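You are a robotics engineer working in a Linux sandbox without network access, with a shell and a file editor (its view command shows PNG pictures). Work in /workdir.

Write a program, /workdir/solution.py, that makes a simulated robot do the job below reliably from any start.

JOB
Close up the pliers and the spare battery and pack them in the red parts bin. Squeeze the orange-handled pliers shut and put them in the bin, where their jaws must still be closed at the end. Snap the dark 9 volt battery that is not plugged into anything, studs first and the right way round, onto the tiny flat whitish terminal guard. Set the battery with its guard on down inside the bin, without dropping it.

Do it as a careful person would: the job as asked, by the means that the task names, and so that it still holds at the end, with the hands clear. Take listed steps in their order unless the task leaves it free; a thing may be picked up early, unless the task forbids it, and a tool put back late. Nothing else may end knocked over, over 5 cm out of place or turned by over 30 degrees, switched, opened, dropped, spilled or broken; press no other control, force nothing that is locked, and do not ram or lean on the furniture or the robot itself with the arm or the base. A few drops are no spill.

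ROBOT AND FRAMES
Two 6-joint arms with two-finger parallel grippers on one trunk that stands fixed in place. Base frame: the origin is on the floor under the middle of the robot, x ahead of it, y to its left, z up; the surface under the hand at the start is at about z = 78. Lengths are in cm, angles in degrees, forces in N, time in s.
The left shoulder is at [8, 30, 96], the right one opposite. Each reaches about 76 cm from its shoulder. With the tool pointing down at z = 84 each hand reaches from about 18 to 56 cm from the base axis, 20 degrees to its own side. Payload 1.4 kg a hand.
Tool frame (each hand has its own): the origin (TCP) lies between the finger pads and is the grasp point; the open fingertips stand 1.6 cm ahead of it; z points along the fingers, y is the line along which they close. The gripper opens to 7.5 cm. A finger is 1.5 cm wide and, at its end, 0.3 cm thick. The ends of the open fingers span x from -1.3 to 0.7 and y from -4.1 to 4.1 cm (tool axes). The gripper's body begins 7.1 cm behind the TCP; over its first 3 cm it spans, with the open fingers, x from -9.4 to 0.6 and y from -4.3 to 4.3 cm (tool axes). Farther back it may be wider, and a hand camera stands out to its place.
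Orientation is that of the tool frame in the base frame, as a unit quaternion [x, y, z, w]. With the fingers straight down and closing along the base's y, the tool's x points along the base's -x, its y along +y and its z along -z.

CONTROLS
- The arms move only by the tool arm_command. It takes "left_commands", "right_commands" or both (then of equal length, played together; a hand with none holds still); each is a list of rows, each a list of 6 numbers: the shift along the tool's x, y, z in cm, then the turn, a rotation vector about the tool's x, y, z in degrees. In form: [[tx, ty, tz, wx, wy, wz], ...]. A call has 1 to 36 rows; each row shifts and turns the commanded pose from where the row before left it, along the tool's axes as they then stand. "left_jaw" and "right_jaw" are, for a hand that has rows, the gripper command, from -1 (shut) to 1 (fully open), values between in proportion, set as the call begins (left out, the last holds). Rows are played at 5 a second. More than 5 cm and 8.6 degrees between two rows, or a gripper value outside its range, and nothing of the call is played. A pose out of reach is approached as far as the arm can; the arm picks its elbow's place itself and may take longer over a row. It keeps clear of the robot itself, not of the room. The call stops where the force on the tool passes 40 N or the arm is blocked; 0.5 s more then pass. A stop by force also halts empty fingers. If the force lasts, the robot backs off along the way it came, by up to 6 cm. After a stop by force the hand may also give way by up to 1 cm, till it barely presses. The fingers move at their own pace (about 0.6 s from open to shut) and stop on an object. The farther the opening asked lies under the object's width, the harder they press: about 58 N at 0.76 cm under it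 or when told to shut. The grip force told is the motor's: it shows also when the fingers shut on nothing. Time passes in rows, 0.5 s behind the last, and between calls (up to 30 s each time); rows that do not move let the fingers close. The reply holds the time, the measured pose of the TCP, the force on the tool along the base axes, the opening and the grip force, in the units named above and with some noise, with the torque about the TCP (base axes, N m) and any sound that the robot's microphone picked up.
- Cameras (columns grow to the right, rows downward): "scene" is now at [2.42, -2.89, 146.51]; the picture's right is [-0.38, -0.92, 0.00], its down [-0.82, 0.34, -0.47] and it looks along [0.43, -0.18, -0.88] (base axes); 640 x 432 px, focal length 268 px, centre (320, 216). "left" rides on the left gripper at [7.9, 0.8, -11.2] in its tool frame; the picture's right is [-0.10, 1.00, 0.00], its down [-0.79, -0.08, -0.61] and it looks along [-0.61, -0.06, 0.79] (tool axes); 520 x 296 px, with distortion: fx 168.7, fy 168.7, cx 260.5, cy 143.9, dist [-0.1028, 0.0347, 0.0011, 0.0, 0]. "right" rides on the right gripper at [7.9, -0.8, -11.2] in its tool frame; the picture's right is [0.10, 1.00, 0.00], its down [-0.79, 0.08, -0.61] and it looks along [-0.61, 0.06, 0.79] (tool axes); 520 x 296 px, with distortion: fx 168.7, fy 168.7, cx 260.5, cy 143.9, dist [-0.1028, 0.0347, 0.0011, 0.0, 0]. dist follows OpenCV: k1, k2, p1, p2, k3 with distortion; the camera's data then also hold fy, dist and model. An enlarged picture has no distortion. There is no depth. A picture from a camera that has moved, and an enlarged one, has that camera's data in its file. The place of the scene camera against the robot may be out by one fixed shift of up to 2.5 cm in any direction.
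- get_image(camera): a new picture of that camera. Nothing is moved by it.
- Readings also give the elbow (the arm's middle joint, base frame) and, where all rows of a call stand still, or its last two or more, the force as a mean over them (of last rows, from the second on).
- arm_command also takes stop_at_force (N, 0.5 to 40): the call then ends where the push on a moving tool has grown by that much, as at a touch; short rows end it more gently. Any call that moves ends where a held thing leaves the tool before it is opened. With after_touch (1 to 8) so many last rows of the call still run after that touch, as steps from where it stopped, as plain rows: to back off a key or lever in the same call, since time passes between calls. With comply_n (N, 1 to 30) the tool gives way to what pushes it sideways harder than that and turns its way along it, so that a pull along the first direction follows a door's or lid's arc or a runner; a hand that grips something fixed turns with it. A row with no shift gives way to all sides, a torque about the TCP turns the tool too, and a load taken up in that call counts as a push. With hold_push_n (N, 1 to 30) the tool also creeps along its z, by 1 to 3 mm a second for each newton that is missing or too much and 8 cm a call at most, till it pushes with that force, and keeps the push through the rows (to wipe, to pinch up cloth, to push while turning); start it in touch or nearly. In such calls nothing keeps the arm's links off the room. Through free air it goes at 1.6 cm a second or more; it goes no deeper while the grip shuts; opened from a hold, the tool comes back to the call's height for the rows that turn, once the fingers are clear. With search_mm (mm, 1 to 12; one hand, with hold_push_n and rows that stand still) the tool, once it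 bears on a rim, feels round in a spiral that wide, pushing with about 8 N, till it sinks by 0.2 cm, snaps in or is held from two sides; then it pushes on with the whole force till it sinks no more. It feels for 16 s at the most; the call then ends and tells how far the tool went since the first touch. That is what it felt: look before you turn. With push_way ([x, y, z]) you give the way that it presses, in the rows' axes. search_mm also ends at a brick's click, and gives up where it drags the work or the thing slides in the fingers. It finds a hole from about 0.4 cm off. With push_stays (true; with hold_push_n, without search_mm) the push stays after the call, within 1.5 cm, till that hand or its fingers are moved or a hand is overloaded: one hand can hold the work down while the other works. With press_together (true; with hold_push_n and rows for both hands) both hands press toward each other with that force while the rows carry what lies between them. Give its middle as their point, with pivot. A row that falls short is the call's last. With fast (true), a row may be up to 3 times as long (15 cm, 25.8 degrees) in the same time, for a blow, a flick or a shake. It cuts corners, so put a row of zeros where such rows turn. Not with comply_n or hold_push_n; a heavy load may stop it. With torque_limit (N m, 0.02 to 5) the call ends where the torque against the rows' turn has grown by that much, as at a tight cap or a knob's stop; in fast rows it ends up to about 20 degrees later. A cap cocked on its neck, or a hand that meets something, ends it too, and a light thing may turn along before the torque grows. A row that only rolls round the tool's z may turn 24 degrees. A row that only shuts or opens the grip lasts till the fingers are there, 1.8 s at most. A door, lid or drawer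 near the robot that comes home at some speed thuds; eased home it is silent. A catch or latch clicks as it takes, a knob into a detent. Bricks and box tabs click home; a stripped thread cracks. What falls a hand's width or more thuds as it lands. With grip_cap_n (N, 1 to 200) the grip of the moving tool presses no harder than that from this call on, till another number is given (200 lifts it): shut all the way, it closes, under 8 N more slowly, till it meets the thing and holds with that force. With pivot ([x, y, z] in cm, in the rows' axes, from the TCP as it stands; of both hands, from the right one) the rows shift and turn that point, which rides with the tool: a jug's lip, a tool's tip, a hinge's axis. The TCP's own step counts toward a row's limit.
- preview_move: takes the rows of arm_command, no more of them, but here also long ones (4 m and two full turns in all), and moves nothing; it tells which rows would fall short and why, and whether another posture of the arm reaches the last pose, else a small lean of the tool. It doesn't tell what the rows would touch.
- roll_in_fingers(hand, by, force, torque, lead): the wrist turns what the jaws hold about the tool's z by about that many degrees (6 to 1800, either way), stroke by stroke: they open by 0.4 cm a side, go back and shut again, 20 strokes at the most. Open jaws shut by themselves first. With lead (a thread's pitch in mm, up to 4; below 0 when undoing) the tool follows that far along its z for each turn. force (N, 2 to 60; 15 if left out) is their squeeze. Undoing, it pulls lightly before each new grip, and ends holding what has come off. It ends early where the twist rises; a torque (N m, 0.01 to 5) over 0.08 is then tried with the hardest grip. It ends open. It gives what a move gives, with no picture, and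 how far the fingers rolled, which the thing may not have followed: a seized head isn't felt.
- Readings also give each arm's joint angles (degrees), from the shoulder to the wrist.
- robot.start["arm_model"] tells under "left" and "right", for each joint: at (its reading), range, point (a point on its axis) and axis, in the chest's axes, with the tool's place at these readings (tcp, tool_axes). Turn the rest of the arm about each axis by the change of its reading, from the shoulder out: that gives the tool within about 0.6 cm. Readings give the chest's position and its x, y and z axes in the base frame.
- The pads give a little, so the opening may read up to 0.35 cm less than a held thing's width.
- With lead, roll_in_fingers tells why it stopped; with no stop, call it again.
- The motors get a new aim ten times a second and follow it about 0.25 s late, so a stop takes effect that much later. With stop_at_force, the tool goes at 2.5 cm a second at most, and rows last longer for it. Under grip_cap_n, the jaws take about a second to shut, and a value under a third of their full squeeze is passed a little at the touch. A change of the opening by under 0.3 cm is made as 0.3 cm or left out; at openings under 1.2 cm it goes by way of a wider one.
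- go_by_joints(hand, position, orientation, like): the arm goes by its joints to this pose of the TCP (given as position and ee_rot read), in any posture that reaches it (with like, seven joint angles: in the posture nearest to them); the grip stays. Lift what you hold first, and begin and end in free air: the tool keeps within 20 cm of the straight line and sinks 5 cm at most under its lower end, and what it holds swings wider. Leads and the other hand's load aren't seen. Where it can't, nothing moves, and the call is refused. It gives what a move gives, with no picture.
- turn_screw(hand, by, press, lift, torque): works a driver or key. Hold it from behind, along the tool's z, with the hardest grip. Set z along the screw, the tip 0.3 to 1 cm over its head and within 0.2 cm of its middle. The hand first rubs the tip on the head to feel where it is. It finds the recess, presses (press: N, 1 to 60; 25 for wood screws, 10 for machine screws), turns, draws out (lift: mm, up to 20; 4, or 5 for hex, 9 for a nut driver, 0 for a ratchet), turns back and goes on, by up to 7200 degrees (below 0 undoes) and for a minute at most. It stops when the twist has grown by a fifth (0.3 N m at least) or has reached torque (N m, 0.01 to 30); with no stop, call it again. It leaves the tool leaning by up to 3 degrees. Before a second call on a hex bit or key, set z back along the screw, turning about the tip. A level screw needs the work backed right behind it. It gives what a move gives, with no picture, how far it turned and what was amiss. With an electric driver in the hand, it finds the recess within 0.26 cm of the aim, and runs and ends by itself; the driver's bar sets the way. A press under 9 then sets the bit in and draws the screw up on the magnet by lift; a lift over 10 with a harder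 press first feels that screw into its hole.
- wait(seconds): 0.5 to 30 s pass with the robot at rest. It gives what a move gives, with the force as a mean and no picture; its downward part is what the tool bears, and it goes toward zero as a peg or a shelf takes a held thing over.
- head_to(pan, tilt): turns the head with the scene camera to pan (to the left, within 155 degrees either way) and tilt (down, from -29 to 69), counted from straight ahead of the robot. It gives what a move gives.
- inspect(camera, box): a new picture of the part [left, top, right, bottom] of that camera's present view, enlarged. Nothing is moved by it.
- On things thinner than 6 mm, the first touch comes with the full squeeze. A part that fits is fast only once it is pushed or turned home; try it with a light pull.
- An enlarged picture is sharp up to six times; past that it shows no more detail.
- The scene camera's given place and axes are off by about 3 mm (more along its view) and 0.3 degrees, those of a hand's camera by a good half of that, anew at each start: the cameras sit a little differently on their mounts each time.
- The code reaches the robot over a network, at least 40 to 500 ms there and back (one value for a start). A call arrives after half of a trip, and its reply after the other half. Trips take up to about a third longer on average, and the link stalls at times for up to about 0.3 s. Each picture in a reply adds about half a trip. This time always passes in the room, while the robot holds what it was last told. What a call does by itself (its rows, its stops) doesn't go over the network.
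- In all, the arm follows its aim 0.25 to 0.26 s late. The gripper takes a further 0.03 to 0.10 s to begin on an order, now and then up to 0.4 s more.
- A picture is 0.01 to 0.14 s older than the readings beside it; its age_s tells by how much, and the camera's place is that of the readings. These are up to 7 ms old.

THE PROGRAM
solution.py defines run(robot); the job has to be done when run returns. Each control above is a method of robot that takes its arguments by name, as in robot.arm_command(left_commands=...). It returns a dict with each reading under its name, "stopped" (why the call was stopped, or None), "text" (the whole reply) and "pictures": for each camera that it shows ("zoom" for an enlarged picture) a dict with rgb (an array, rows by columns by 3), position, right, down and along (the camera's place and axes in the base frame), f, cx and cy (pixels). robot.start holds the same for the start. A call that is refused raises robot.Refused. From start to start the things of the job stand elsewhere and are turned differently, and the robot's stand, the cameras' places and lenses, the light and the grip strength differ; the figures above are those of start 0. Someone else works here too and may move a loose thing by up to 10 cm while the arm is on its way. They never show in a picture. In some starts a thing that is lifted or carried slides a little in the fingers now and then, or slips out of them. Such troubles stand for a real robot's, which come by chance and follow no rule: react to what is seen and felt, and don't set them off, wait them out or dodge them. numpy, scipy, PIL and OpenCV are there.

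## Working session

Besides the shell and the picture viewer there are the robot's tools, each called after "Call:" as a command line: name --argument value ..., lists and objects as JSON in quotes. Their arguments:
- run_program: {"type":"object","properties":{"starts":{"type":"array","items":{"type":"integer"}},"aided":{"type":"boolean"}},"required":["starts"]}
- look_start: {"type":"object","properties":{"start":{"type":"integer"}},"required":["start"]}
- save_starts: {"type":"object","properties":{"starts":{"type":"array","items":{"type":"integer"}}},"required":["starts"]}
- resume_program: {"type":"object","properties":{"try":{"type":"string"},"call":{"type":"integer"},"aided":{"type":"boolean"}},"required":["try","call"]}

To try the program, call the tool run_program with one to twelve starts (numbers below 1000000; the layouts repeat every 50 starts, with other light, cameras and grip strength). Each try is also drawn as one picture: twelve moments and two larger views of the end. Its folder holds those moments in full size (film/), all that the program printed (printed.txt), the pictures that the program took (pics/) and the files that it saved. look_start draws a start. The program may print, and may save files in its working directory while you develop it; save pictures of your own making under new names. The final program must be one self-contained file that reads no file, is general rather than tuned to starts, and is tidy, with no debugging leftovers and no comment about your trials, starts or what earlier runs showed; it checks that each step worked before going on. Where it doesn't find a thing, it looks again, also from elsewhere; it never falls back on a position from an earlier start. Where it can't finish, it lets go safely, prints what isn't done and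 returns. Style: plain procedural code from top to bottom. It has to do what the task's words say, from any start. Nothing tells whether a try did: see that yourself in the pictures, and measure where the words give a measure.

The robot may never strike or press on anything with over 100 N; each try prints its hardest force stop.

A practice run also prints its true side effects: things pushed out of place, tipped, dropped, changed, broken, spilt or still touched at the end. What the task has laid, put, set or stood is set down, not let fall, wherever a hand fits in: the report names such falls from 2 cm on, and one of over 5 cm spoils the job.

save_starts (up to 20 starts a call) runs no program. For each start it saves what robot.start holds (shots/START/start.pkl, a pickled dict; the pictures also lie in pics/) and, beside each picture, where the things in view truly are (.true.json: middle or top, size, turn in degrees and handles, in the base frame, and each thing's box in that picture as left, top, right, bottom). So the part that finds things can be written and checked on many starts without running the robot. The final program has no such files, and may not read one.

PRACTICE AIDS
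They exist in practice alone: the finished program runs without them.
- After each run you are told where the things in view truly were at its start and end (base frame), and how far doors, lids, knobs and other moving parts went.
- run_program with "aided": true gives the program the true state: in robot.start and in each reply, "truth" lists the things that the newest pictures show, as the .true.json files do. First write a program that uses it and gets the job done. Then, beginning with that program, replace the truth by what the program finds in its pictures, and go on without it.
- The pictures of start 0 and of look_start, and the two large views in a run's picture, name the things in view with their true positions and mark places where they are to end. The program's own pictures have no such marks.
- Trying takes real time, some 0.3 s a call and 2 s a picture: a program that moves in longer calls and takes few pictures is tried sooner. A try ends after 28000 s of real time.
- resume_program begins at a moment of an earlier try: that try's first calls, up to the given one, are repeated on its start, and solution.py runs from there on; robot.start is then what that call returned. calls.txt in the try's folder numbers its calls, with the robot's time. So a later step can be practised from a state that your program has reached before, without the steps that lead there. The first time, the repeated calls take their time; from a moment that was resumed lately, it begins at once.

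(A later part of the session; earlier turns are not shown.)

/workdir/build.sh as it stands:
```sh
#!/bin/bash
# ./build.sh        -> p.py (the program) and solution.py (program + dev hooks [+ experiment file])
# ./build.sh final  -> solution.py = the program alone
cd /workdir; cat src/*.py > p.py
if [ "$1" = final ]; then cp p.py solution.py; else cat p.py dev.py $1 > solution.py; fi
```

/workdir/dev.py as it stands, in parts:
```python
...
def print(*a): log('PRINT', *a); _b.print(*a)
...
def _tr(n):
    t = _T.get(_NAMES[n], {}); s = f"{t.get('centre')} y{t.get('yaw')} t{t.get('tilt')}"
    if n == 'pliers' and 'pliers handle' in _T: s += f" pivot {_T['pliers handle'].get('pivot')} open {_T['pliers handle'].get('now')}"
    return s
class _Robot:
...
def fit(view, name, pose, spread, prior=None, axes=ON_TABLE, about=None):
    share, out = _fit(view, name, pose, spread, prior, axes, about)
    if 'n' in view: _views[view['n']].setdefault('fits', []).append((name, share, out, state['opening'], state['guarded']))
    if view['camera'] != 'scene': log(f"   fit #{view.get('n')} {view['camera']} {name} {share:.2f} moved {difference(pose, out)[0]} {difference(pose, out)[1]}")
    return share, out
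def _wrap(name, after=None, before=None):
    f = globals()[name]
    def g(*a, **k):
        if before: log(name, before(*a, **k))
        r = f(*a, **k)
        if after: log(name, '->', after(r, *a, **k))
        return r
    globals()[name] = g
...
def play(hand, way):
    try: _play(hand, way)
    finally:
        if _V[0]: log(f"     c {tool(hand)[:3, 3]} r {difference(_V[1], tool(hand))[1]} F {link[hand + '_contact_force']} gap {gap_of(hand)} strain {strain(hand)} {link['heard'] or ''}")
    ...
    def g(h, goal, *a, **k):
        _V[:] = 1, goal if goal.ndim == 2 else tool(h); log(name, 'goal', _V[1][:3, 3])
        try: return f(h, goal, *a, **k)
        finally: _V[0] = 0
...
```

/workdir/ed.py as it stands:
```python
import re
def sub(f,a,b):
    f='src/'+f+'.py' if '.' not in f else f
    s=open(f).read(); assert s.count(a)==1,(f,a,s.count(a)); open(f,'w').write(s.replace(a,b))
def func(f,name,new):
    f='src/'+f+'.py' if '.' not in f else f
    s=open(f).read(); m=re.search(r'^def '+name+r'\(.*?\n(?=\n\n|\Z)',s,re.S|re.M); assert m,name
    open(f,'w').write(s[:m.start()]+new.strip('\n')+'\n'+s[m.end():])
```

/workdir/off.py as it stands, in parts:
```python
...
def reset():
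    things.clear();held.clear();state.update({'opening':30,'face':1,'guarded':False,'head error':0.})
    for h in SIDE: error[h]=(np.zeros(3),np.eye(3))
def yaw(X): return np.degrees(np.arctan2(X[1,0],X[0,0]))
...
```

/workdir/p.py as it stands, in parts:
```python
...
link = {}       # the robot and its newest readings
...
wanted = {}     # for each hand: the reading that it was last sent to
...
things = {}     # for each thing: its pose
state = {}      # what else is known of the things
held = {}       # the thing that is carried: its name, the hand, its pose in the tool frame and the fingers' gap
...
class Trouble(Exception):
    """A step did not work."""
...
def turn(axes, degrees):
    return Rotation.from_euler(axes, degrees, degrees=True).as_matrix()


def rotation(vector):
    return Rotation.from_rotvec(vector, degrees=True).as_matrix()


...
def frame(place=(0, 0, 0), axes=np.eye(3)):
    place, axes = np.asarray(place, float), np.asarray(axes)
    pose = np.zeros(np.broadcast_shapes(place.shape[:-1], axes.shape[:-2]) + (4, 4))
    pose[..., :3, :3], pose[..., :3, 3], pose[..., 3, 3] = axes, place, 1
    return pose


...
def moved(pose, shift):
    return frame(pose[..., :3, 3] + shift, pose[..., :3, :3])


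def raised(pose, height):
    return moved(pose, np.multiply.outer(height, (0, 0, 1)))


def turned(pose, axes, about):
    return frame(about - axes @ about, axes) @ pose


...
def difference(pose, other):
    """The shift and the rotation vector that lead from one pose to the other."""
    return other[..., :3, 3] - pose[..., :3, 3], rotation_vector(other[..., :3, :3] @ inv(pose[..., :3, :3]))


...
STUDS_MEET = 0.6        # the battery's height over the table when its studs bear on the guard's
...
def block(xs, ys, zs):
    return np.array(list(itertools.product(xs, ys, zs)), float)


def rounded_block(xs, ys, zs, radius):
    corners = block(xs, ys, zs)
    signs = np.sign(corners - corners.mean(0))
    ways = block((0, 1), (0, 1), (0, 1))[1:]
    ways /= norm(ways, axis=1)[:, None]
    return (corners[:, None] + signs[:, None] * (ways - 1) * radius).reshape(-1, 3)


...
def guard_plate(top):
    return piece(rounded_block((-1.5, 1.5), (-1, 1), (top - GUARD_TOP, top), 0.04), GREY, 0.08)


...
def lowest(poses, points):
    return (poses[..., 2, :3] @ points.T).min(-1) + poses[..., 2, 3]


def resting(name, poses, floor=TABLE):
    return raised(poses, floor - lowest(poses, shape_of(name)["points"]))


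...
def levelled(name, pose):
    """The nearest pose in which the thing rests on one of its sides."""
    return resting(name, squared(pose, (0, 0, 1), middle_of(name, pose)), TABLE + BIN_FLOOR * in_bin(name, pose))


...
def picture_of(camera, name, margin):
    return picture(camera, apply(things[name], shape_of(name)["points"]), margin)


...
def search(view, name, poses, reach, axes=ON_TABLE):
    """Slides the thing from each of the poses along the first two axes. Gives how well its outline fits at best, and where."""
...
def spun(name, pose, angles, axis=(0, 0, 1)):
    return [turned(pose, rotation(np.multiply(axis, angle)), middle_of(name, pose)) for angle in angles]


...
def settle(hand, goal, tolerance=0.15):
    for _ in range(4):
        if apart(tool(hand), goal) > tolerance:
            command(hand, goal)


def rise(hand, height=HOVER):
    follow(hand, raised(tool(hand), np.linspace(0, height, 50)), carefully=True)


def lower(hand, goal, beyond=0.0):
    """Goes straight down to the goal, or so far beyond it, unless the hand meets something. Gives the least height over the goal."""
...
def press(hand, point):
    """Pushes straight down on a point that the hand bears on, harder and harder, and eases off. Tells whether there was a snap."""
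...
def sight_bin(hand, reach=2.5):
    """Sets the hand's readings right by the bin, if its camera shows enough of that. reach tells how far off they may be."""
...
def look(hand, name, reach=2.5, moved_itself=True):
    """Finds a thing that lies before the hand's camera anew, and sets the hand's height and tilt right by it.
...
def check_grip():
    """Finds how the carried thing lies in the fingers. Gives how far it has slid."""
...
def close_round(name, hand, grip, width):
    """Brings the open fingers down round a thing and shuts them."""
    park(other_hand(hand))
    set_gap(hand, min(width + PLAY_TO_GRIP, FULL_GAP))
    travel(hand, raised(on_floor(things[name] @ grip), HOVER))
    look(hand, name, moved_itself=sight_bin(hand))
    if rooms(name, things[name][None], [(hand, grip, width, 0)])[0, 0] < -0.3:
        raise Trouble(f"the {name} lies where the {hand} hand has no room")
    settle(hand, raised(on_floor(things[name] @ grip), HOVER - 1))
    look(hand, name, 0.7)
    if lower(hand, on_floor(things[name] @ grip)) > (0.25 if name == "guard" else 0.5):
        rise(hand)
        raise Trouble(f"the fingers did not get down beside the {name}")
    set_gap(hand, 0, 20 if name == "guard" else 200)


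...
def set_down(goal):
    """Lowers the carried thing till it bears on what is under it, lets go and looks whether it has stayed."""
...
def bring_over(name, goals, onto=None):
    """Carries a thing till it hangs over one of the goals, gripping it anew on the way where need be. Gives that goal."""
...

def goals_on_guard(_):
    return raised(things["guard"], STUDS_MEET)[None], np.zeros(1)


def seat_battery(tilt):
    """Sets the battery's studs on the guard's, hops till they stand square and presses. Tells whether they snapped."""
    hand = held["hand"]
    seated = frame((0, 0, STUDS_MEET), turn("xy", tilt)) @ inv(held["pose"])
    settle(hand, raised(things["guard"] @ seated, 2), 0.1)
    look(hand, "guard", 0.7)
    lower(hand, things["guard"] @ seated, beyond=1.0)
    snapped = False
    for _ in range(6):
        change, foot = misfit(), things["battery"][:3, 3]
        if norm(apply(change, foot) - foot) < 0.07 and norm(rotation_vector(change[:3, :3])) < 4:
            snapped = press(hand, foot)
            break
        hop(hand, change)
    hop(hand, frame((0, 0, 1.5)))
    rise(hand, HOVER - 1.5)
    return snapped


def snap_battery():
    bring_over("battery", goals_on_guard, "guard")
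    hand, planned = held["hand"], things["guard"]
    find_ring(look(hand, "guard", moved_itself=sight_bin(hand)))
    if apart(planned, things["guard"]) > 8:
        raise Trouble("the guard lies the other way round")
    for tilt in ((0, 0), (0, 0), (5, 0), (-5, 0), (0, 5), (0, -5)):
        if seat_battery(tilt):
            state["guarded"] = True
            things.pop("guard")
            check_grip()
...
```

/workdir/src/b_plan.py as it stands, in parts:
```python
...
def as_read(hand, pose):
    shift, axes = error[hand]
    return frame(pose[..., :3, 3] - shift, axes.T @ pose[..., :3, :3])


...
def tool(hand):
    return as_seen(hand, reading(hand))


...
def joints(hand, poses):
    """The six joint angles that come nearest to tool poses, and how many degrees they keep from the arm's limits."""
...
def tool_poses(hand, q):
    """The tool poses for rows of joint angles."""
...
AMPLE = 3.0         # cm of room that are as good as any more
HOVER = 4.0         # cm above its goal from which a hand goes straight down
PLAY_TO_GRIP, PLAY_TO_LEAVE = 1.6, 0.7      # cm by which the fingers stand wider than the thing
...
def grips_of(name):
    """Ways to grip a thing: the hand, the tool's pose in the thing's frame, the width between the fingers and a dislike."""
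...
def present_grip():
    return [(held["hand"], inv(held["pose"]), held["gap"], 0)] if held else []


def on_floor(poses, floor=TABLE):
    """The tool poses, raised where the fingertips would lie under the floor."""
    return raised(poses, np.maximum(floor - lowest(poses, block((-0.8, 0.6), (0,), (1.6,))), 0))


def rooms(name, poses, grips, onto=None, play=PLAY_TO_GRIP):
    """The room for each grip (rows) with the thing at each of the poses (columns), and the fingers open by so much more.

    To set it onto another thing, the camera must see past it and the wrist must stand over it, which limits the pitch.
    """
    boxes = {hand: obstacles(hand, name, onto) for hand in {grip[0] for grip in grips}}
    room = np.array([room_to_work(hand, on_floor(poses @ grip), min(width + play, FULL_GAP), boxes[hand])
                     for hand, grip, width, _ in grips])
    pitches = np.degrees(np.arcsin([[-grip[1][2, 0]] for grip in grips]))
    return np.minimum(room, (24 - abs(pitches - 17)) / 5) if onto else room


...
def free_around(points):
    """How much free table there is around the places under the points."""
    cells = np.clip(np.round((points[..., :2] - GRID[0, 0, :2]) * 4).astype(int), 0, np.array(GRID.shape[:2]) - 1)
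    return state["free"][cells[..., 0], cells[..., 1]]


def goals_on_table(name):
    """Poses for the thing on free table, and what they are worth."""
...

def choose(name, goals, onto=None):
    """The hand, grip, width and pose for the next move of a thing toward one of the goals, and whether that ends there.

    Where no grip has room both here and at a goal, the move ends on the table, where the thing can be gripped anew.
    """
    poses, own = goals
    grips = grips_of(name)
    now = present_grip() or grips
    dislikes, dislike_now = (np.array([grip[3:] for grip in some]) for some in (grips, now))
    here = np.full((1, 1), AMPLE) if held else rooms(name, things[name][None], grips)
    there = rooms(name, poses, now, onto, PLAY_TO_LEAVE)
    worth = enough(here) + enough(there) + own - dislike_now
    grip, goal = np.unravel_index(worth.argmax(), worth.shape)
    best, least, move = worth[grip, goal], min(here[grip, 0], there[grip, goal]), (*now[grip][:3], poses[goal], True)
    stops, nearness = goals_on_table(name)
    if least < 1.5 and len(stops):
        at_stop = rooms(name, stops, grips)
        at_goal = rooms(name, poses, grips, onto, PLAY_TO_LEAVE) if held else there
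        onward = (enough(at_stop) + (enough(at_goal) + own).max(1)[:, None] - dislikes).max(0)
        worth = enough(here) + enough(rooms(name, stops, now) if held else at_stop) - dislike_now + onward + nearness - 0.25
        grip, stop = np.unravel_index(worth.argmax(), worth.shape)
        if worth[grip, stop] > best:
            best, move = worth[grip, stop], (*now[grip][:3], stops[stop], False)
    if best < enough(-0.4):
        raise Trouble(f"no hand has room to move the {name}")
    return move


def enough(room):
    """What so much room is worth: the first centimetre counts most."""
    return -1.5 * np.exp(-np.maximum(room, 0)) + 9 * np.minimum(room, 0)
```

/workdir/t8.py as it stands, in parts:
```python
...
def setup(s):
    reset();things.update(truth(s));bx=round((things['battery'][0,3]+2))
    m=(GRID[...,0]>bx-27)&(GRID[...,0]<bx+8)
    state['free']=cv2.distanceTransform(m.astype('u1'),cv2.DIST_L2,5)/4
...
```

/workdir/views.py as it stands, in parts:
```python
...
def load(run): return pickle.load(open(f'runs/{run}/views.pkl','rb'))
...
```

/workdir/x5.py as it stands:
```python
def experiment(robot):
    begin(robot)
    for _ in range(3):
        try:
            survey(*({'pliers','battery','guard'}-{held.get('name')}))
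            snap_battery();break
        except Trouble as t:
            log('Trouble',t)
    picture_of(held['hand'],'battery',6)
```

View /workdir/v/a.png

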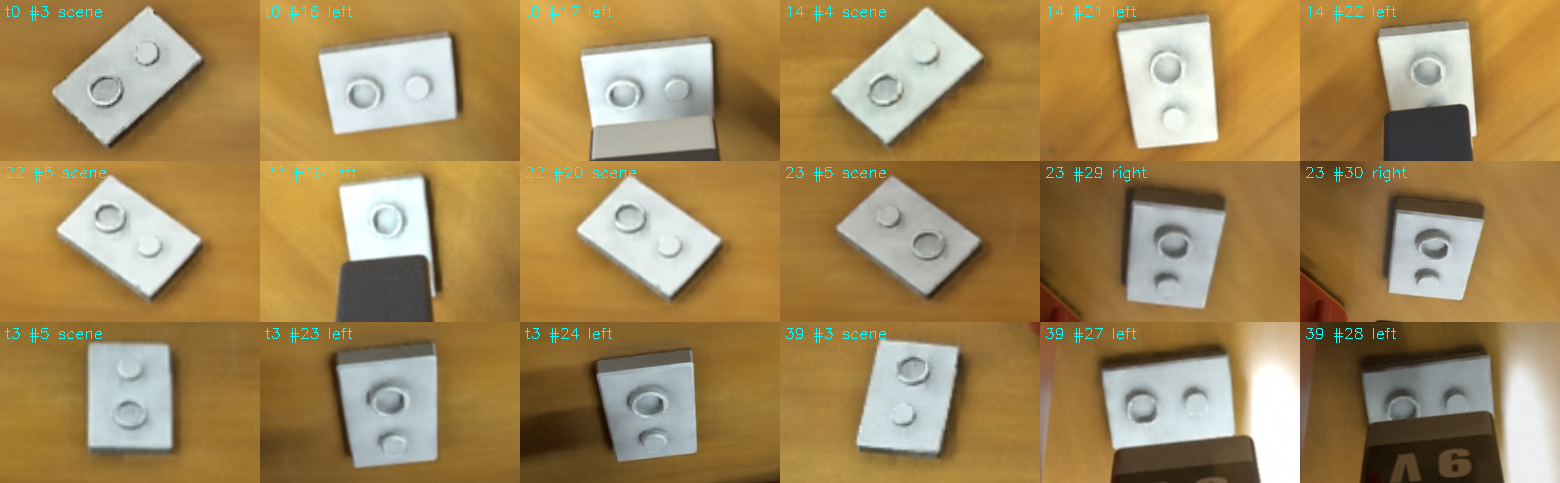

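```bash
cd /workdir && cat > t24.py <<'E'
from t8 import *
for s in range(40):
    setup(s);things.pop('pliers');G=grips_of('battery')
    pit=np.array([round(np.degrees(np.arcsin(-g[1][2,0]))) for g in G])
    there=rooms('battery',raised(things['guard'],0.6)[None],G,'guard',0.7)[:,0];here=rooms('battery',things['battery'][None],G)[:,0]
    ok=(pit>=10)&(pit<=20);k=np.where(ok,there,-9).argmax();d=np.where(ok,np.minimum(here,there),-9).argmax()
    q=joints(G[k][0],raised(things['guard'],0.6)@G[k][1])[0][0]
    gr=rooms('guard',things['guard'][None],grips_of('guard'))[:,0]
    print(s,f"snap10-20 {there[k]:.1f} {G[k][0]} elbow {q[2]:.0f} | p30 {there[pit==30].max():.1f} p0 {there[pit==0].max():.1f} | direct {min(here[d],there[d]):.1f} | guard pick {gr.max():.1f}")
E
python3 t24.py; python3 - <<'E'
import os;os.chdir('/workdir')
from off import *
np.set_printoptions(precision=2)
reset()
for s in (7,0,13):
    data,B,model=pickle.load(open(f'runs/015_start{s}/data.pkl','rb'))
    D=[d for d in data if d['tag']=='pose']
    lag=joints('right',np.array([d['read'] for d in D]))[0]-joints('right',np.array([d['cmd'] for d in D]))[0]
    print(np.percentile(lag,[10,90],axis=0))
E
```

```text
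0 snap10-20 3.0 left elbow 115 | p30 2.2 p0 1.4 | direct 3.0 | guard pick 3.0
1 snap10-20 3.0 left elbow 99 | p30 2.2 p0 1.4 | direct 2.3 | guard pick 3.0
2 snap10-20 3.0 left elbow 81 | p30 2.2 p0 1.4 | direct 3.0 | guard pick 3.0
3 snap10-20 -0.3 right elbow 40 | p30 -0.2 p0 -0.9 | direct -0.3 | guard pick 1.4
4 snap10-20 1.0 right elbow 71 | p30 1.2 p0 1.0 | direct -1.7 | guard pick 2.4
5 snap10-20 2.6 left elbow 79 | p30 2.2 p0 1.4 | direct -0.7 | guard pick 3.0
6 snap10-20 3.0 left elbow 125 | p30 2.2 p0 1.4 | direct 3.0 | guard pick 3.0
7 snap10-20 2.7 left elbow 84 | p30 2.2 p0 1.4 | direct 2.7 | guard pick 3.0
8 snap10-20 3.0 left elbow 110 | p30 2.2 p0 1.4 | direct 3.0 | guard pick 3.0
9 snap10-20 3.0 left elbow 95 | p30 2.2 p0 1.4 | direct 2.9 | guard pick 3.0
10 snap10-20 3.0 left elbow 98 | p30 2.2 p0 1.4 | direct -0.7 | guard pick 3.0
11 snap10-20 -1.0 left elbow 28 | p30 2.2 p0 -7.2 | direct -8.4 | guard pick 3.0
12 snap10-20 3.0 left elbow 95 | p30 2.2 p0 1.4 | direct 3.0 | guard pick 3.0
13 snap10-20 3.0 left elbow 84 | p30 2.2 p0 1.4 | direct 3.0 | guard pick 3.0
14 snap10-20 3.0 left elbow 109 | p30 2.2 p0 1.4 | direct 0.9 | guard pick 3.0
15 snap10-20 2.7 left elbow 85 | p30 2.2 p0 1.4 | direct 2.7 | guard pick 2.7
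16 snap10-20 3.0 left elbow 110 | p30 2.2 p0 1.4 | direct 2.5 | guard pick 3.0
17 snap10-20 3.0 left elbow 101 | p30 2.2 p0 1.4 | direct 2.0 | guard pick 3.0
18 snap10-20 3.0 left elbow 103 | p30 2.2 p0 1.4 | direct 2.9 | guard pick 3.0
19 snap10-20 3.0 left elbow 117 | p30 2.2 p0 1.4 | direct 3.0 | guard pick 3.0
20 snap10-20 3.0 left elbow 91 | p30 2.2 p0 1.4 | direct 3.0 | guard pick 3.0
21 snap10-20 3.0 left elbow 85 | p30 2.2 p0 1.4 | direct 3.0 | guard pick 3.0
22 snap10-20 1.0 right elbow 44 | p30 0.3 p0 1.4 | direct -0.2 | guard pick 2.2
23 snap10-20 -0.2 left elbow 56 | p30 -0.6 p0 -0.3 | direct -0.6 | guard pick 1.4
24 snap10-20 1.2 left elbow 41 | p30 2.2 p0 -2.0 | direct 1.2 | guard pick 2.3
25 snap10-20 3.0 left elbow 108 | p30 2.2 p0 1.4 | direct -0.3 | guard pick 3.0
26 snap10-20 3.0 left elbow 92 | p30 2.2 p0 1.4 | direct -0.3 | guard pick 3.0
27 snap10-20 3.0 left elbow 90 | p30 2.2 p0 1.4 | direct 3.0 | guard pick 3.0
28 snap10-20 3.0 left elbow 61 | p30 2.2 p0 0.7 | direct 1.2 | guard pick 3.0
29 snap10-20 0.2 left elbow 38 | p30 0.3 p0 -0.6 | direct -0.4 | guard pick 1.4
30 snap10-20 3.0 left elbow 105 | p30 2.2 p0 1.4 | direct -1.7 | guard pick 3.0
31 snap10-20 1.4 left elbow 112 | p30 2.2 p0 -0.2 | direct -0.2 | guard pick 3.0
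32 snap10-20 1.5 right elbow 63 | p30 1.1 p0 1.4 | direct 1.0 | guard pick 2.8
33 snap10-20 3.0 left elbow 56 | p30 2.2 p0 0.2 | direct 3.0 | guard pick 3.0
34 snap10-20 1.6 left elbow 83 | p30 1.7 p0 1.4 | direct 1.6 | guard pick 3.0
35 snap10-20 1.3 left elbow 76 | p30 1.2 p0 1.4 | direct 1.3 | guard pick 2.3
36 snap10-20 1.1 left elbow 85 | p30 0.8 p0 1.4 | direct 1.1 | guard pick 2.5
37 snap10-20 1.5 left elbow 43 | p30 2.2 p0 -3.1 | direct -7.0 | guard pick 3.0
38 snap10-20 0.9 left elbow 87 | p30 1.0 p0 0.7 | direct 0.9 | guard pick 2.2
39 snap10-20 -0.3 left elbow 79 | p30 -0.4 p0 1.0 | direct -0.3 | guard pick 1.4
[[-0.19 -0.73 -0.44 -0.43 -0.55 -0.36]
 [ 0.32  0.59  0.57  0.48  0.49  0.33]]
[[-0.21 -0.57 -0.75 -0.52 -0.38 -0.45]
 [ 0.13  0.62  0.65  1.12  0.54  0.31]]
[[-0.17 -0.65 -0.76 -0.59 -0.56 -0.39]
 [ 0.16  0.63  0.71  0.47  0.47  0.49]]
```

```bash
cd /workdir && grep -h -B3 -A1 "robot's body" runs/*/log.txt | cut -c1-260 | head -30; python3 - <<'E'
import os;os.chdir('/workdir')
from ed import *
sub('a_shapes','rounded_block((-1.5, 1.5), (-1, 1), (top','rounded_block((-1.52, 1.52), (-1.02, 1.02), (top')
sub('b_plan','(24 - abs(pitches - 17)) / 5','(16 - abs(pitches - 17)) / 3')
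sub('b_plan','''def choose(name''','''def ease_of_snapping(poses):
    """What poses of the guard are worth for the battery to be set onto it, at best with the grip that picks it up."""
    grips = present_grip() if held.get("name") == "battery" else grips_of("battery")
    here = AMPLE if held.get("name") == "battery" else rooms("battery", things["battery"][None], grips)
    there = rooms("battery", raised(poses, STUDS_MEET), grips, "guard", PLAY_TO_LEAVE)
    return (enough(there) + np.maximum(enough(here), -0.6)).max(0)


def goals_for_guard(name):
    poses, nearness = goals_on_table(name)
    return poses, nearness + 2 * ease_of_snapping(poses) - np.maximum(6 - free_around(poses[:, :3, 3]), 0) / 20


def goals_on_guard(_):
    return raised(things["guard"], STUDS_MEET)[None], np.zeros(1)


def choose(name''')
sub('b_plan','onward + nearness - 0.25','onward + nearness - (0.6 if held else 0.25)')
sub('f_job','''def goals_on_guard(_):
    return raised(things["guard"], STUDS_MEET)[None], np.zeros(1)


''','')
func('d_motion','hop','''
def hop(hand, goal):
    """Lifts the hand and brings it down at a goal nearby, more finely than its joints can be set otherwise.

    The shoulder lifts alone till its play is taken up, or the wrist would drag what lies under the hand.
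    Every joint comes in from the same side each time, so that its friction and play stay the same.
    """
    up = joints(hand, raised(tool(hand), np.array([0, 0.6, 1.2])))[0]
    down = joints(hand, raised(goal, np.array([2.2, 2.2, 2.2, 1.6, 1.1, 0.7, 0.4, 0.2, 0, 0])))[0]
    bend = 1.3 * np.sign(down[0, 2] - down[-1, 2])
    down[:2] += (-0.8, 0, bend, -bend, 1.5, 1.5)
    wanted[hand] = as_read(hand, goal)
    play(hand, as_read(hand, tool_poses(hand, np.vstack([up[0] + (up - up[0]) * (0, 1, 0, 0, 0, 0), down]))))
''')
func('e_look','misfit','''
def misfit(height):
    """The shift and the turn that would bring the carried battery square over the guard, from so far above its studs."""
    hand = held["hand"]
    view = picture_of(hand, "battery", 1.2)
    battery = fit(view, "battery", things["battery"], (0.15, 0.15, 0.1, 0.7, 0.7, 0.7), axes=tool(hand)[:3, [0, 2, 1]])[1]
    held["pose"], things["battery"] = inv(tool(hand)) @ battery, battery
    table = lowest(battery, block((-0.7, 0.7), (-0.2, 0.2), (0,))) - height - STUDS_MEET
    guard = search(view, "guard", spun("guard", resting("guard", things["guard"], table), (-10, -5, 0, 5, 10)), 0.8)[1]
    share, guard = fit(view, "guard", guard, (1, 1, 0.01, 0.1, 0.1, 10))
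    if share < 0.5:
        raise Trouble("the guard cannot be seen under the battery")
    things["guard"] = levelled("guard", guard)
    shift, angle = difference(battery, guard)
    return shift * (1, 1, 0), angle * (0, 0, 1)
''')
func('f_job','seat_battery','''
def seat_battery(tilt):
    """Sets the battery's studs square on the guard's and presses. Tells whether they snapped.

    It is lined up in the air, so as not to push the guard about. A touch shows by how much the view from there misleads.
    """
    hand = held["hand"]
    seated = frame((0, 0, STUDS_MEET), turn("xy", tilt)) @ inv(held["pose"])
    settle(hand, raised(things["guard"] @ seated, 2))
    look(hand, "guard", 0.7)
    goal = things["guard"] @ seated
    level, bias, snapped = goal[2, 3], np.zeros(3), False
    for _ in range(5):
        for _ in range(6):
            hop(hand, raised(goal, level + 0.8 - goal[2, 3]))
            seen, angle = misfit(tool(hand)[2, 3] - level)
            goal = moved(turned(tool(hand), rotation(angle), things["battery"][:3, 3]), seen + bias)
            if norm(seen + bias) < 0.06 and norm(angle) < 3:
                break
        lower(hand, raised(tool(hand), level - tool(hand)[2, 3]), beyond=1.0)
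        felt = misfit(0)[0]
        if norm(felt) < 0.11:
            snapped = press(hand, things["battery"][:3, 3])
            break
        goal, bias = moved(goal, felt - seen - bias), felt - seen
    hop(hand, raised(tool(hand), 1.5))
    rise(hand, HOVER - 1.5)
    return snapped
''')
func('f_job','snap_battery','''
def make_room_for_snapping():
    """Moves the guard to a better place, where the battery could hardly be set onto it as it lies."""
    if held.get("name") == "battery" and ease_of_snapping(things["guard"][None])[0] < enough(1):
        set_down(bring_over("battery", goals_on_table))
    if held.get("name") == "guard" or not held and ease_of_snapping(things["guard"][None])[0] < ease_of_snapping(goals_on_table("guard")[0]).max() - 0.15:
        set_down(bring_over("guard", goals_for_guard))


def snap_battery():
    make_room_for_snapping()
    bring_over("battery", goals_on_guard, "guard")
    hand = held["hand"]
    sight_bin(hand)
    for tilt in ((0, 0), (0, 0), (5, 0), (-5, 0), (0, 5), (0, -5)):
        look(hand, "guard")
        if seat_battery(tilt):
            state["guarded"] = True
            things.pop("guard")
            check_grip()
            return
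        check_grip()
    raise Trouble("the battery does not snap onto the guard")
''')
sub('f_job','''    if lower(hand, on_floor(things[name] @ grip)) > (0.25 if name == "guard" else 0.5):''','''    if lower(hand, on_floor(things[name] @ grip), beyond=0.8 * (name == "guard")) > 0.5:''')
s=open('dev.py').read()
import re
s=re.sub(r"_wrap\('misfit'.*\n", '''_wrap('misfit', lambda r, h: f"h {h:.2f} off {r[0][:2]} yaw {r[1][2]:.1f} F {link[held['hand'] + '_contact_force']} TRUE {_tr('battery')} {_tr('guard')}")\n''', s)
open('dev.py','w').write(s)
E
./build.sh x5.py; cat > t24.py <<'E'
from t8 import *
for s in (3,4,10,11,14,23,28,29,34,37,39,1):
    setup(s);things.pop('pliers');t=time.time()
    now,best=ease_of_snapping(things["guard"][None])[0],ease_of_snapping(goals_on_table("guard")[0]).max()
    h,g,w,goal,final=choose('guard',goals_for_guard('guard'))
    print(s,f"now {now:.2f} best {best:.2f}",h,w,g[:3,2],things['guard'][:2,3],yaw(things['guard']).round(),'->',goal[:2,3],yaw(goal).round(),final,f"{ease_of_snapping(goal[None])[0]:.2f} {time.time()-t:.0f}s")
E
python3 t24.py
```

```text
[274]      c [26.95  6.15 86.96] r [-0.11 -0.17 -0.03] F [0.5, -0.7, 2.6] gap 2.53 strain [ 0.11  0.11 -0.34] el 118.5
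[274]   text 245 left joints allow a turn about the tool's z of: [0.0, -200.0]
[275]      c [26.95  6.14 86.32] r [0.05 0.09 0.06] F [-0.6, 0.8, 1.0] gap 2.53 strain [ 0.12  0.03 -0.3 ] el 118.9
[275]   text 246 left hand out of reach, approached as far as the arm can: row 1 (row 1: the arm would meet the robot's body; short by 0.6 cm and 0.0 degrees) | left joints allow a turn about the tool's z of: [0.0, -200.0]
[276]      c [26.95  6.14 86.33] r [0.05 0.09 0.06] F [-0.5, -1.0, 0.3] gap 2.53 strain [ 0.14 -0.05 -0.92] el 118.9
[276]   text 247 left hand out of reach, approached as far as the arm can: row 1 (row 1: the arm would meet the robot's body; short by 0.6 cm and 0.0 degrees) | left joints allow a turn about the tool's z of: [0.0, -200.0]
[277]      c [26.95  6.15 86.32] r [0.05 0.09 0.06] F [-1.4, 0.0, 1.1] gap 2.53 strain [ 0.15 -0.15 -1.48] el 118.9
3 now -3.52 best -0.15 left 2.0 [-0.8  0.  -0.6] [48.4 -1.7] 179.0 -> [42. -3.] 180.0 True -0.15 9s
4 now -1.14 best -0.15 left 2.0 [ 0.6  0.  -0.8] [46.6 -2.2] -14.0 -> [42. -3.] -90.0 True -0.15 8s
10 now -0.67 best -0.15 left 2.0 [ 0.2  0.  -1. ] [41.5 14.8] 60.0 -> [42. 15.] -120.0 True -0.15 6s
11 now -1.15 best -0.63 left 2.0 [-0.6  0.  -0.8] [60.1 12.5] 157.0 -> [54. 12.] 180.0 True -0.63 6s
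14 now -0.66 best -0.15 left 2.0 [-0.2  0.  -1. ] [38.5 16.9] 139.0 -> [39. 18.] 150.0 True -0.15 6s
23 now -4.23 best -0.15 left 2.0 [-0.3  0.  -0.9] [49.5  8.2] -129.0 -> [42.  9.] -90.0 True -0.15 8s
28 now -0.54 best -0.15 left 2.0 [-0.5  0.  -0.9] [52.5 18.5] -153.0 -> [45. 18.] 180.0 True -0.15 7s
29 now -1.72 best -0.15 left 2.0 [ 0.8  0.  -0.6] [53.8 11.8] -54.0 -> [51. 15.] -90.0 True -0.15 9s
34 now -0.48 best -0.15 left 3.0 [ 0.   0.6 -0.8] [37.   0.4] -167.0 -> [36.  3.] -120.0 True -0.15 8s
37 now -0.94 best -0.63 left 2.0 [-0.3  0.  -0.9] [58.  12.2] 144.0 -> [54. 12.] 180.0 True -0.63 6s
39 now -4.53 best -0.15 left 3.0 [-0.  -0.2 -1. ] [46.1 12.1] -6.0 -> [42. 15.] 150.0 True -0.15 8s
1 now -0.29 best -0.15 left 3.0 [-0.  -0.2 -1. ] [41.7 16.2] 106.0 -> [39. 15.] 150.0 True -0.15 5s
```

```bash
cd /workdir && grep -l "robot's body\|other arm\|robot itself" runs/*/log.txt; f=$(grep -l "robot's body" runs/*/log.txt | head -1); grep "route" $f | tail -4 | cut -c1-200; grep -h "out of reach" runs/*/log.txt | sed 's/.*(row [0-9]*: //; s/; short.*//' | sort | uniq -c
```

```text
runs/016_start0/log.txt
[258] route -> left to [26.96  6.05 88.21] q [-70.  20. 117.  49.  32.  74.] least 4.31 top 91 call 234
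[282] route -> left to [35.39 37.17 99.15] q [ 25.  -1. 105.  63. -33.  66.] least 6.00 top 99 call 252
[290] route -> left to [27.05  5.97 88.16] q [-25.  21. 119.  41. -39. -86.] least 4.50 top 99 call 261
[327] route -> left to [34.49 39.65 98.99] q [ 25.  -1. 105.  63. -33.  66.] least 3.31 top 99 call 288
      2 the arm would meet the robot's body
```

Call:
run_program --starts '[0,6,22,23,39,3]' --aided true

```text
start 0: the program ran to its end; ended at 127 s after 102 calls; force stops 0; side effects: battery guard/cap is still touched; picture: runs/021_start0/film.png
truly, at the start (base frame, cm): pliers handle middle [27.3, -20.6, 78.9], turned to 30.0 degrees (shut 0.0, open 30.0); orange combination pliers middle [32.5, -18.9, 78.9], turned -66.0 degrees; battery terminal guard middle [35.0, 15.4, 78.3], turned 137.0 degrees; spare 9 volt battery middle [48.0, 20.0, 80.3], turned -90.0 degrees; short red wire middle [54.5, -26.6, 78.2], turned -116.0 degrees; cream surface socket middle [64.9, 30.8, 80.0], turned -84.0 degrees; red parts bin middle [50.0, -7.0, 84.2], turned 0.0 degrees; light blue cable middle [67.6, -35.9, 78.8]; white cable middle [70.4, -40.0, 79.2]; clear-handled screwdriver middle [68.4, -5.5, 78.8], turned 17.0 degrees; white switch third rocker middle [65.0, 4.2, 80.4], turned to 7.0 degrees (shut -7.0, open 7.0); tall blue housing middle [56.5, 63.5, 81.2], turned -104.0 degrees; white switch second rocker middle [66.9, 4.1, 80.4], turned to 7.0 degrees (shut -7.0, open 7.0); white triple switch middle [66.9, 4.1, 79.2], turned -93.0 degrees; dark blue cable middle [75.2, -41.0, 78.3]; white switch first rocker middle [68.9, 4.0, 80.4], turned to -7.0 degrees (shut -7.0, open 7.0)
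truly, at the end (base frame, cm): pliers handle middle [27.3, -20.6, 78.9], turned to 30.0 degrees (shut 0.0, open 30.0); orange combination pliers middle [32.5, -18.9, 78.9], turned -66.0 degrees; battery terminal guard middle [34.8, 15.4, 81.9], turned 136.0 degrees; spare 9 volt battery middle [34.8, 15.5, 84.4], turned 138.0 degrees; red parts bin middle [50.0, -7.0, 84.2], turned 0.0 degrees; white switch third rocker middle [65.0, 4.2, 80.4], turned to 7.0 degrees (shut -7.0, open 7.0); cream surface socket middle [64.9, 30.8, 80.0], turned -84.0 degrees; white switch second rocker middle [66.9, 4.1, 80.4], turned to 7.0 degrees (shut -7.0, open 7.0); white triple switch middle [66.9, 4.1, 79.2], turned -93.0 degrees; white switch first rocker middle [68.9, 4.0, 80.4], turned to -7.0 degrees (shut -7.0, open 7.0); clear-handled screwdriver middle [68.4, -5.5, 78.8], turned 17.0 degrees; light blue cable middle [67.6, -35.9, 78.8]; single-stripped blue lead middle [71.2, -3.0, 78.2], turned 179.0 degrees; white cable middle [70.4, -40.0, 79.2]
truly, parts that move: pliers handle turns from 0 (shut) to 30 (open) degrees: 30 at the start, 30 to 30 on the way, 30 at the end; white switch third rocker turns from -7 (shut) to 7 (open) degrees: 7 at the start, 7 to 7 on the way, 7 at the end; white switch second rocker turns from -7 (shut) to 7 (open) degrees: 7 at the start, 7 to 7 on the way, 7 at the end; white switch first rocker turns from -7 (shut) to 7 (open) degrees: -7 at the start, -7 to -7 on the way, -7 at the end

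start 6: the program ran to its end; ended at 250 s after 215 calls; force stops 0; side effects: none; picture: runs/021_start6/film.png
truly, at the start (base frame, cm): pliers handle middle [32.9, -31.6, 78.9], turned to 30.0 degrees (shut 0.0, open 30.0); orange combination pliers middle [38.0, -33.5, 78.9], turned -104.0 degrees; battery terminal guard middle [26.3, 9.6, 78.3], turned -159.0 degrees; short red wire middle [54.5, -31.6, 78.2], turned -116.0 degrees; spare 9 volt battery middle [48.0, 15.0, 80.3], turned -90.0 degrees; red parts bin middle [50.0, -9.5, 84.2], turned 178.0 degrees; cream surface socket middle [64.9, 25.8, 80.0], turned -84.0 degrees; light blue cable middle [67.6, -40.9, 78.8]; clear-handled screwdriver middle [68.4, -10.5, 78.8], turned 17.0 degrees; tall blue housing middle [56.5, 58.5, 81.2], turned -104.0 degrees; white cable middle [70.4, -45.0, 79.2]; single-stripped blue lead middle [71.2, -8.0, 78.2], turned 179.0 degrees; white switch third rocker middle [65.0, -0.8, 80.4], turned to 7.0 degrees (shut -7.0, open 7.0); dark blue cable middle [75.2, -46.0, 78.3]; white switch second rocker middle [66.9, -0.9, 80.4], turned to 7.0 degrees (shut -7.0, open 7.0); white triple switch middle [66.9, -0.9, 79.2], turned -93.0 degrees
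truly, at the end (base frame, cm): pliers handle middle [32.9, -31.6, 78.9], turned to 30.0 degrees (shut 0.0, open 30.0); orange combination pliers middle [38.0, -33.5, 78.9], turned -104.0 degrees; battery terminal guard middle [37.0, 19.5, 78.3], turned 150.0 degrees; spare 9 volt battery middle [37.0, 19.5, 80.7], turned 150.0 degrees; short red wire middle [54.5, -31.6, 78.2], turned -116.0 degrees; tall blue housing middle [56.5, 58.5, 81.2], turned -104.0 degrees; red parts bin middle [50.0, -9.5, 84.2], turned 178.0 degrees; cream surface socket middle [64.9, 25.8, 80.0], turned -84.0 degrees; light blue cable middle [67.6, -40.9, 78.8]; white cable middle [70.4, -45.0, 79.2]; clear-handled screwdriver middle [68.4, -10.5, 78.8], turned 17.0 degrees; dark blue cable middle [75.2, -46.0, 78.3]
truly, parts that move: pliers handle turns from 0 (shut) to 30 (open) degrees: 30 at the start, 30 to 30 on the way, 30 at the end; white switch third rocker turns from -7 (shut) to 7 (open) degrees: 7 at the start, 7 to 7 on the way, 7 at the end; white switch second rocker turns from -7 (shut) to 7 (open) degrees: 7 at the start, 7 to 7 on the way, 7 at the end; white switch first rocker turns from -7 (shut) to 7 (open) degrees: -7 at the start, -7 to -7 on the way, -7 at the end
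Traceback (most recent call last):
  File "solution.py", line 1334, in run
    try: (globals().get('experiment') or _run)(_Robot(robot))
         ~~~~~~~~~~~~~~~~~~~~~~~~~~~~~~~~~~~~~^^^^^^^^^^^^^^^
  File "solution.py", line 1348, in experiment
    picture_of(held['hand'],'battery',6)
               ~~~~^^^^^^^^
KeyError: 'hand'

start 22: the program ran to its end; ended at 170 s after 122 calls; force stops 0; side effects: none; picture: runs/021_start22/film.png
truly, at the start (base frame, cm): pliers handle middle [32.0, -14.5, 78.9], turned to 30.0 degrees (shut 0.0, open 30.0); orange combination pliers middle [37.4, -15.5, 78.9], turned -95.0 degrees; battery terminal guard middle [43.0, 4.3, 78.3], turned 51.0 degrees; spare 9 volt battery middle [53.0, 20.0, 80.3], turned -90.0 degrees; short red wire middle [59.5, -26.6, 78.2], turned -116.0 degrees; red parts bin middle [55.0, -7.0, 84.2], turned 0.0 degrees; cream surface socket middle [69.9, 30.8, 80.0], turned -84.0 degrees; light blue cable middle [72.6, -35.9, 78.8]; white cable middle [75.4, -40.0, 79.2]; clear-handled screwdriver middle [73.4, -5.5, 78.8], turned 17.0 degrees; tall blue housing middle [61.5, 63.5, 81.2], turned -104.0 degrees; white switch third rocker middle [70.0, 4.2, 80.4], turned to 7.0 degrees (shut -7.0, open 7.0); white switch second rocker middle [71.9, 4.1, 80.4], turned to 7.0 degrees (shut -7.0, open 7.0); white triple switch middle [71.9, 4.1, 79.2], turned -93.0 degrees; dark blue cable middle [80.2, -41.0, 78.3]; white switch first rocker middle [73.9, 4.0, 80.4], turned to -7.0 degrees (shut -7.0, open 7.0)
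truly, at the end (base frame, cm): pliers handle middle [32.0, -14.5, 78.9], turned to 30.0 degrees (shut 0.0, open 30.0); orange combination pliers middle [37.4, -15.5, 78.9], turned -95.0 degrees; battery terminal guard middle [43.0, 4.3, 78.3], turned 51.0 degrees; red parts bin middle [55.0, -7.0, 84.2], turned 0.0 degrees; spare 9 volt battery middle [53.0, 20.0, 80.3], turned -90.0 degrees; white switch third rocker middle [70.0, 4.2, 80.4], turned to 7.0 degrees (shut -7.0, open 7.0); white switch second rocker middle [71.9, 4.1, 80.4], turned to 7.0 degrees (shut -7.0, open 7.0); white triple switch middle [71.9, 4.1, 79.2], turned -93.0 degrees; clear-handled screwdriver middle [73.4, -5.5, 78.8], turned 17.0 degrees; white switch first rocker middle [73.9, 4.0, 80.4], turned to -7.0 degrees (shut -7.0, open 7.0); single-stripped blue lead middle [76.2, -3.0, 78.2], turned 179.0 degrees; cream surface socket middle [69.9, 30.8, 80.0], turned -84.0 degrees; tall blue housing middle [61.5, 63.5, 81.2], turned -104.0 degrees
truly, parts that move: pliers handle turns from 0 (shut) to 30 (open) degrees: 30 at the start, 30 to 30 on the way, 30 at the end; white switch third rocker turns from -7 (shut) to 7 (open) degrees: 7 at the start, 7 to 7 on the way, 7 at the end; white switch second rocker turns from -7 (shut) to 7 (open) degrees: 7 at the start, 7 to 7 on the way, 7 at the end; white switch first rocker turns from -7 (shut) to 7 (open) degrees: -7 at the start, -7 to -7 on the way, -7 at the end
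Traceback (most recent call last):
  File "solution.py", line 1334, in run
    try: (globals().get('experiment') or _run)(_Robot(robot))
         ~~~~~~~~~~~~~~~~~~~~~~~~~~~~~~~~~~~~~^^^^^^^^^^^^^^^
  File "solution.py", line 1348, in experiment
    picture_of(held['hand'],'battery',6)
               ~~~~^^^^^^^^
KeyError: 'hand'

start 23: the program ran to its end; ended at 173 s after 165 calls; force stops 0; side effects: battery guard/cap is still touched; picture: runs/021_start23/film.png
truly, at the start (base frame, cm): pliers handle middle [34.1, -21.5, 78.9], turned to 30.0 degrees (shut 0.0, open 30.0); orange combination pliers middle [39.4, -20.3, 78.9], turned -71.0 degrees; battery terminal guard middle [49.5, 8.2, 78.3], turned -129.0 degrees; spare 9 volt battery middle [58.0, 25.0, 80.3], turned -90.0 degrees; short red wire middle [64.5, -21.6, 78.2], turned -116.0 degrees; red parts bin middle [60.0, -2.0, 84.2], turned 0.0 degrees; cream surface socket middle [74.9, 35.8, 80.0], turned -84.0 degrees; light blue cable middle [77.6, -30.9, 78.8]; white cable middle [80.4, -35.0, 79.2]; white triple switch middle [76.9, 9.1, 79.2], turned -93.0 degrees
truly, at the end (base frame, cm): pliers handle middle [34.1, -21.5, 78.9], turned to 30.0 degrees (shut 0.0, open 30.0); orange combination pliers middle [39.4, -20.3, 78.9], turned -71.0 degrees; battery terminal guard middle [42.5, 11.1, 82.4], turned -92.0 degrees; spare 9 volt battery middle [42.6, 11.1, 84.8], turned -91.0 degrees; red parts bin middle [60.0, -2.0, 84.2], turned 0.0 degrees; white switch third rocker middle [75.0, 9.2, 80.4], turned to 7.0 degrees (shut -7.0, open 7.0); white switch second rocker middle [76.9, 9.1, 80.4], turned to 7.0 degrees (shut -7.0, open 7.0); white triple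 switch middle [76.9, 9.1, 79.2], turned -93.0 degrees; cream surface socket middle [74.9, 35.8, 80.0], turned -84.0 degrees
truly, parts that move: pliers handle turns from 0 (shut) to 30 (open) degrees: 30 at the start, 30 to 30 on the way, 30 at the end; white switch third rocker turns from -7 (shut) to 7 (open) degrees: 7 at the start, 7 to 7 on the way, 7 at the end; white switch second rocker turns from -7 (shut) to 7 (open) degrees: 7 at the start, 7 to 7 on the way, 7 at the end; white switch first rocker turns from -7 (shut) to 7 (open) degrees: -7 at the start, -7 to -7 on the way, -7 at the end

start 39: the program ran to its end; ended at 162 s after 109 calls; force stops 0; side effects: none; picture: runs/021_start39/film.png
truly, at the start (base frame, cm): pliers handle middle [29.7, -6.9, 78.9], turned to 30.0 degrees (shut 0.0, open 30.0); orange combination pliers middle [34.3, -9.7, 78.9], turned -116.0 degrees; battery terminal guard middle [46.1, 12.1, 78.3], turned -6.0 degrees; spare 9 volt battery middle [53.0, 25.0, 80.3], turned -90.0 degrees; short red wire middle [59.5, -21.6, 78.2], turned -116.0 degrees; cream surface socket middle [69.9, 35.8, 80.0], turned -84.0 degrees; red parts bin middle [55.0, -2.0, 84.2], turned 0.0 degrees; light blue cable middle [72.6, -30.9, 78.8]; white cable middle [75.4, -35.0, 79.2]; white triple switch middle [71.9, 9.1, 79.2], turned -93.0 degrees; dark blue cable middle [80.2, -36.0, 78.3]
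truly, at the end (base frame, cm): pliers handle middle [29.7, -6.9, 78.9], turned to 30.0 degrees (shut 0.0, open 30.0); orange combination pliers middle [34.3, -9.7, 78.9], turned -116.0 degrees; battery terminal guard middle [52.0, 12.1, 78.3], turned -7.0 degrees; spare 9 volt battery middle [53.0, 25.0, 80.3], turned -90.0 degrees; red parts bin middle [55.0, -2.0, 84.2], turned 0.0 degrees; white triple switch middle [71.9, 9.1, 79.2], turned -93.0 degrees; cream surface socket middle [69.9, 35.8, 80.0], turned -84.0 degrees; square wire tray middle [92.7, 11.1, 81.0], turned -90.0 degrees; light blue cable middle [72.6, -30.9, 78.8]; black socket frame middle [92.9, 25.1, 81.8], turned -96.0 degrees; white cable middle [75.4, -35.0, 79.2]
truly, parts that move: pliers handle turns from 0 (shut) to 30 (open) degrees: 30 at the start, 30 to 30 on the way, 30 at the end; earth terminal screw turns from 0 (shut) to 540 (open) degrees: 0 at the start, 0 to 0 on the way, 0 at the end; white switch third rocker turns from -7 (shut) to 7 (open) degrees: 7 at the start, 7 to 7 on the way, 7 at the end; white switch second rocker turns from -7 (shut) to 7 (open) degrees: 7 at the start, 7 to 7 on the way, 7 at the end; white switch first rocker turns from -7 (shut) to 7 (open) degrees: -7 at the start, -7 to -7 on the way, -7 at the end
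Traceback (most recent call last):
  File "solution.py", line 1334, in run
    try: (globals().get('experiment') or _run)(_Robot(robot))
         ~~~~~~~~~~~~~~~~~~~~~~~~~~~~~~~~~~~~~^^^^^^^^^^^^^^^
  File "solution.py", line 1348, in experiment
    picture_of(held['hand'],'battery',6)
               ~~~~^^^^^^^^
KeyError: 'hand'

start 3: the program ran to its end; ended at 312 s after 219 calls; force stops 0; side effects: battery guard/cap is still touched; picture: runs/021_start3/film.png
truly, at the start (base frame, cm): pliers handle middle [31.3, -22.8, 78.9], turned to 30.0 degrees (shut 0.0, open 30.0); orange combination pliers middle [36.8, -23.0, 78.9], turned -86.0 degrees; battery terminal guard middle [48.4, -1.7, 78.3], turned 179.0 degrees; spare 9 volt battery middle [58.0, 15.0, 80.3], turned -90.0 degrees; short red wire middle [64.5, -31.6, 78.2], turned -116.0 degrees; red parts bin middle [59.6, -6.5, 84.2], turned 3.0 degrees; cream surface socket middle [74.9, 25.8, 80.0], turned -84.0 degrees; tall blue housing middle [66.5, 58.5, 81.2], turned -104.0 degrees; light blue cable middle [77.6, -40.9, 78.8]; white cable middle [80.4, -45.0, 79.2]
truly, at the end (base frame, cm): pliers handle middle [31.3, -22.8, 78.9], turned to 30.0 degrees (shut 0.0, open 30.0); orange combination pliers middle [36.8, -23.0, 78.9], turned -86.0 degrees; battery terminal guard middle [41.3, -0.3, 81.9], turned 152.0 degrees; spare 9 volt battery middle [41.2, -0.3, 84.3], turned 153.0 degrees; red parts bin middle [59.6, -6.5, 84.2], turned 3.0 degrees; white switch third rocker middle [75.0, -0.8, 80.4], turned to 7.0 degrees (shut -7.0, open 7.0); white switch second rocker middle [76.9, -0.9, 80.4], turned to 7.0 degrees (shut -7.0, open 7.0); short red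 wire middle [64.5, -31.6, 78.2], turned -116.0 degrees; white triple switch middle [76.9, -0.9, 79.2], turned -93.0 degrees; white switch first rocker middle [78.9, -1.0, 80.4], turned to -7.0 degrees (shut -7.0, open 7.0); cream surface socket middle [74.9, 25.8, 80.0], turned -84.0 degrees
truly, parts that move: pliers handle turns from 0 (shut) to 30 (open) degrees: 30 at the start, 30 to 30 on the way, 30 at the end; white switch third rocker turns from -7 (shut) to 7 (open) degrees: 7 at the start, 7 to 7 on the way, 7 at the end; white switch second rocker turns from -7 (shut) to 7 (open) degrees: 7 at the start, 7 to 7 on the way, 7 at the end; white switch first rocker turns from -7 (shut) to 7 (open) degrees: -7 at the start, -7 to -7 on the way, -7 at the end
```

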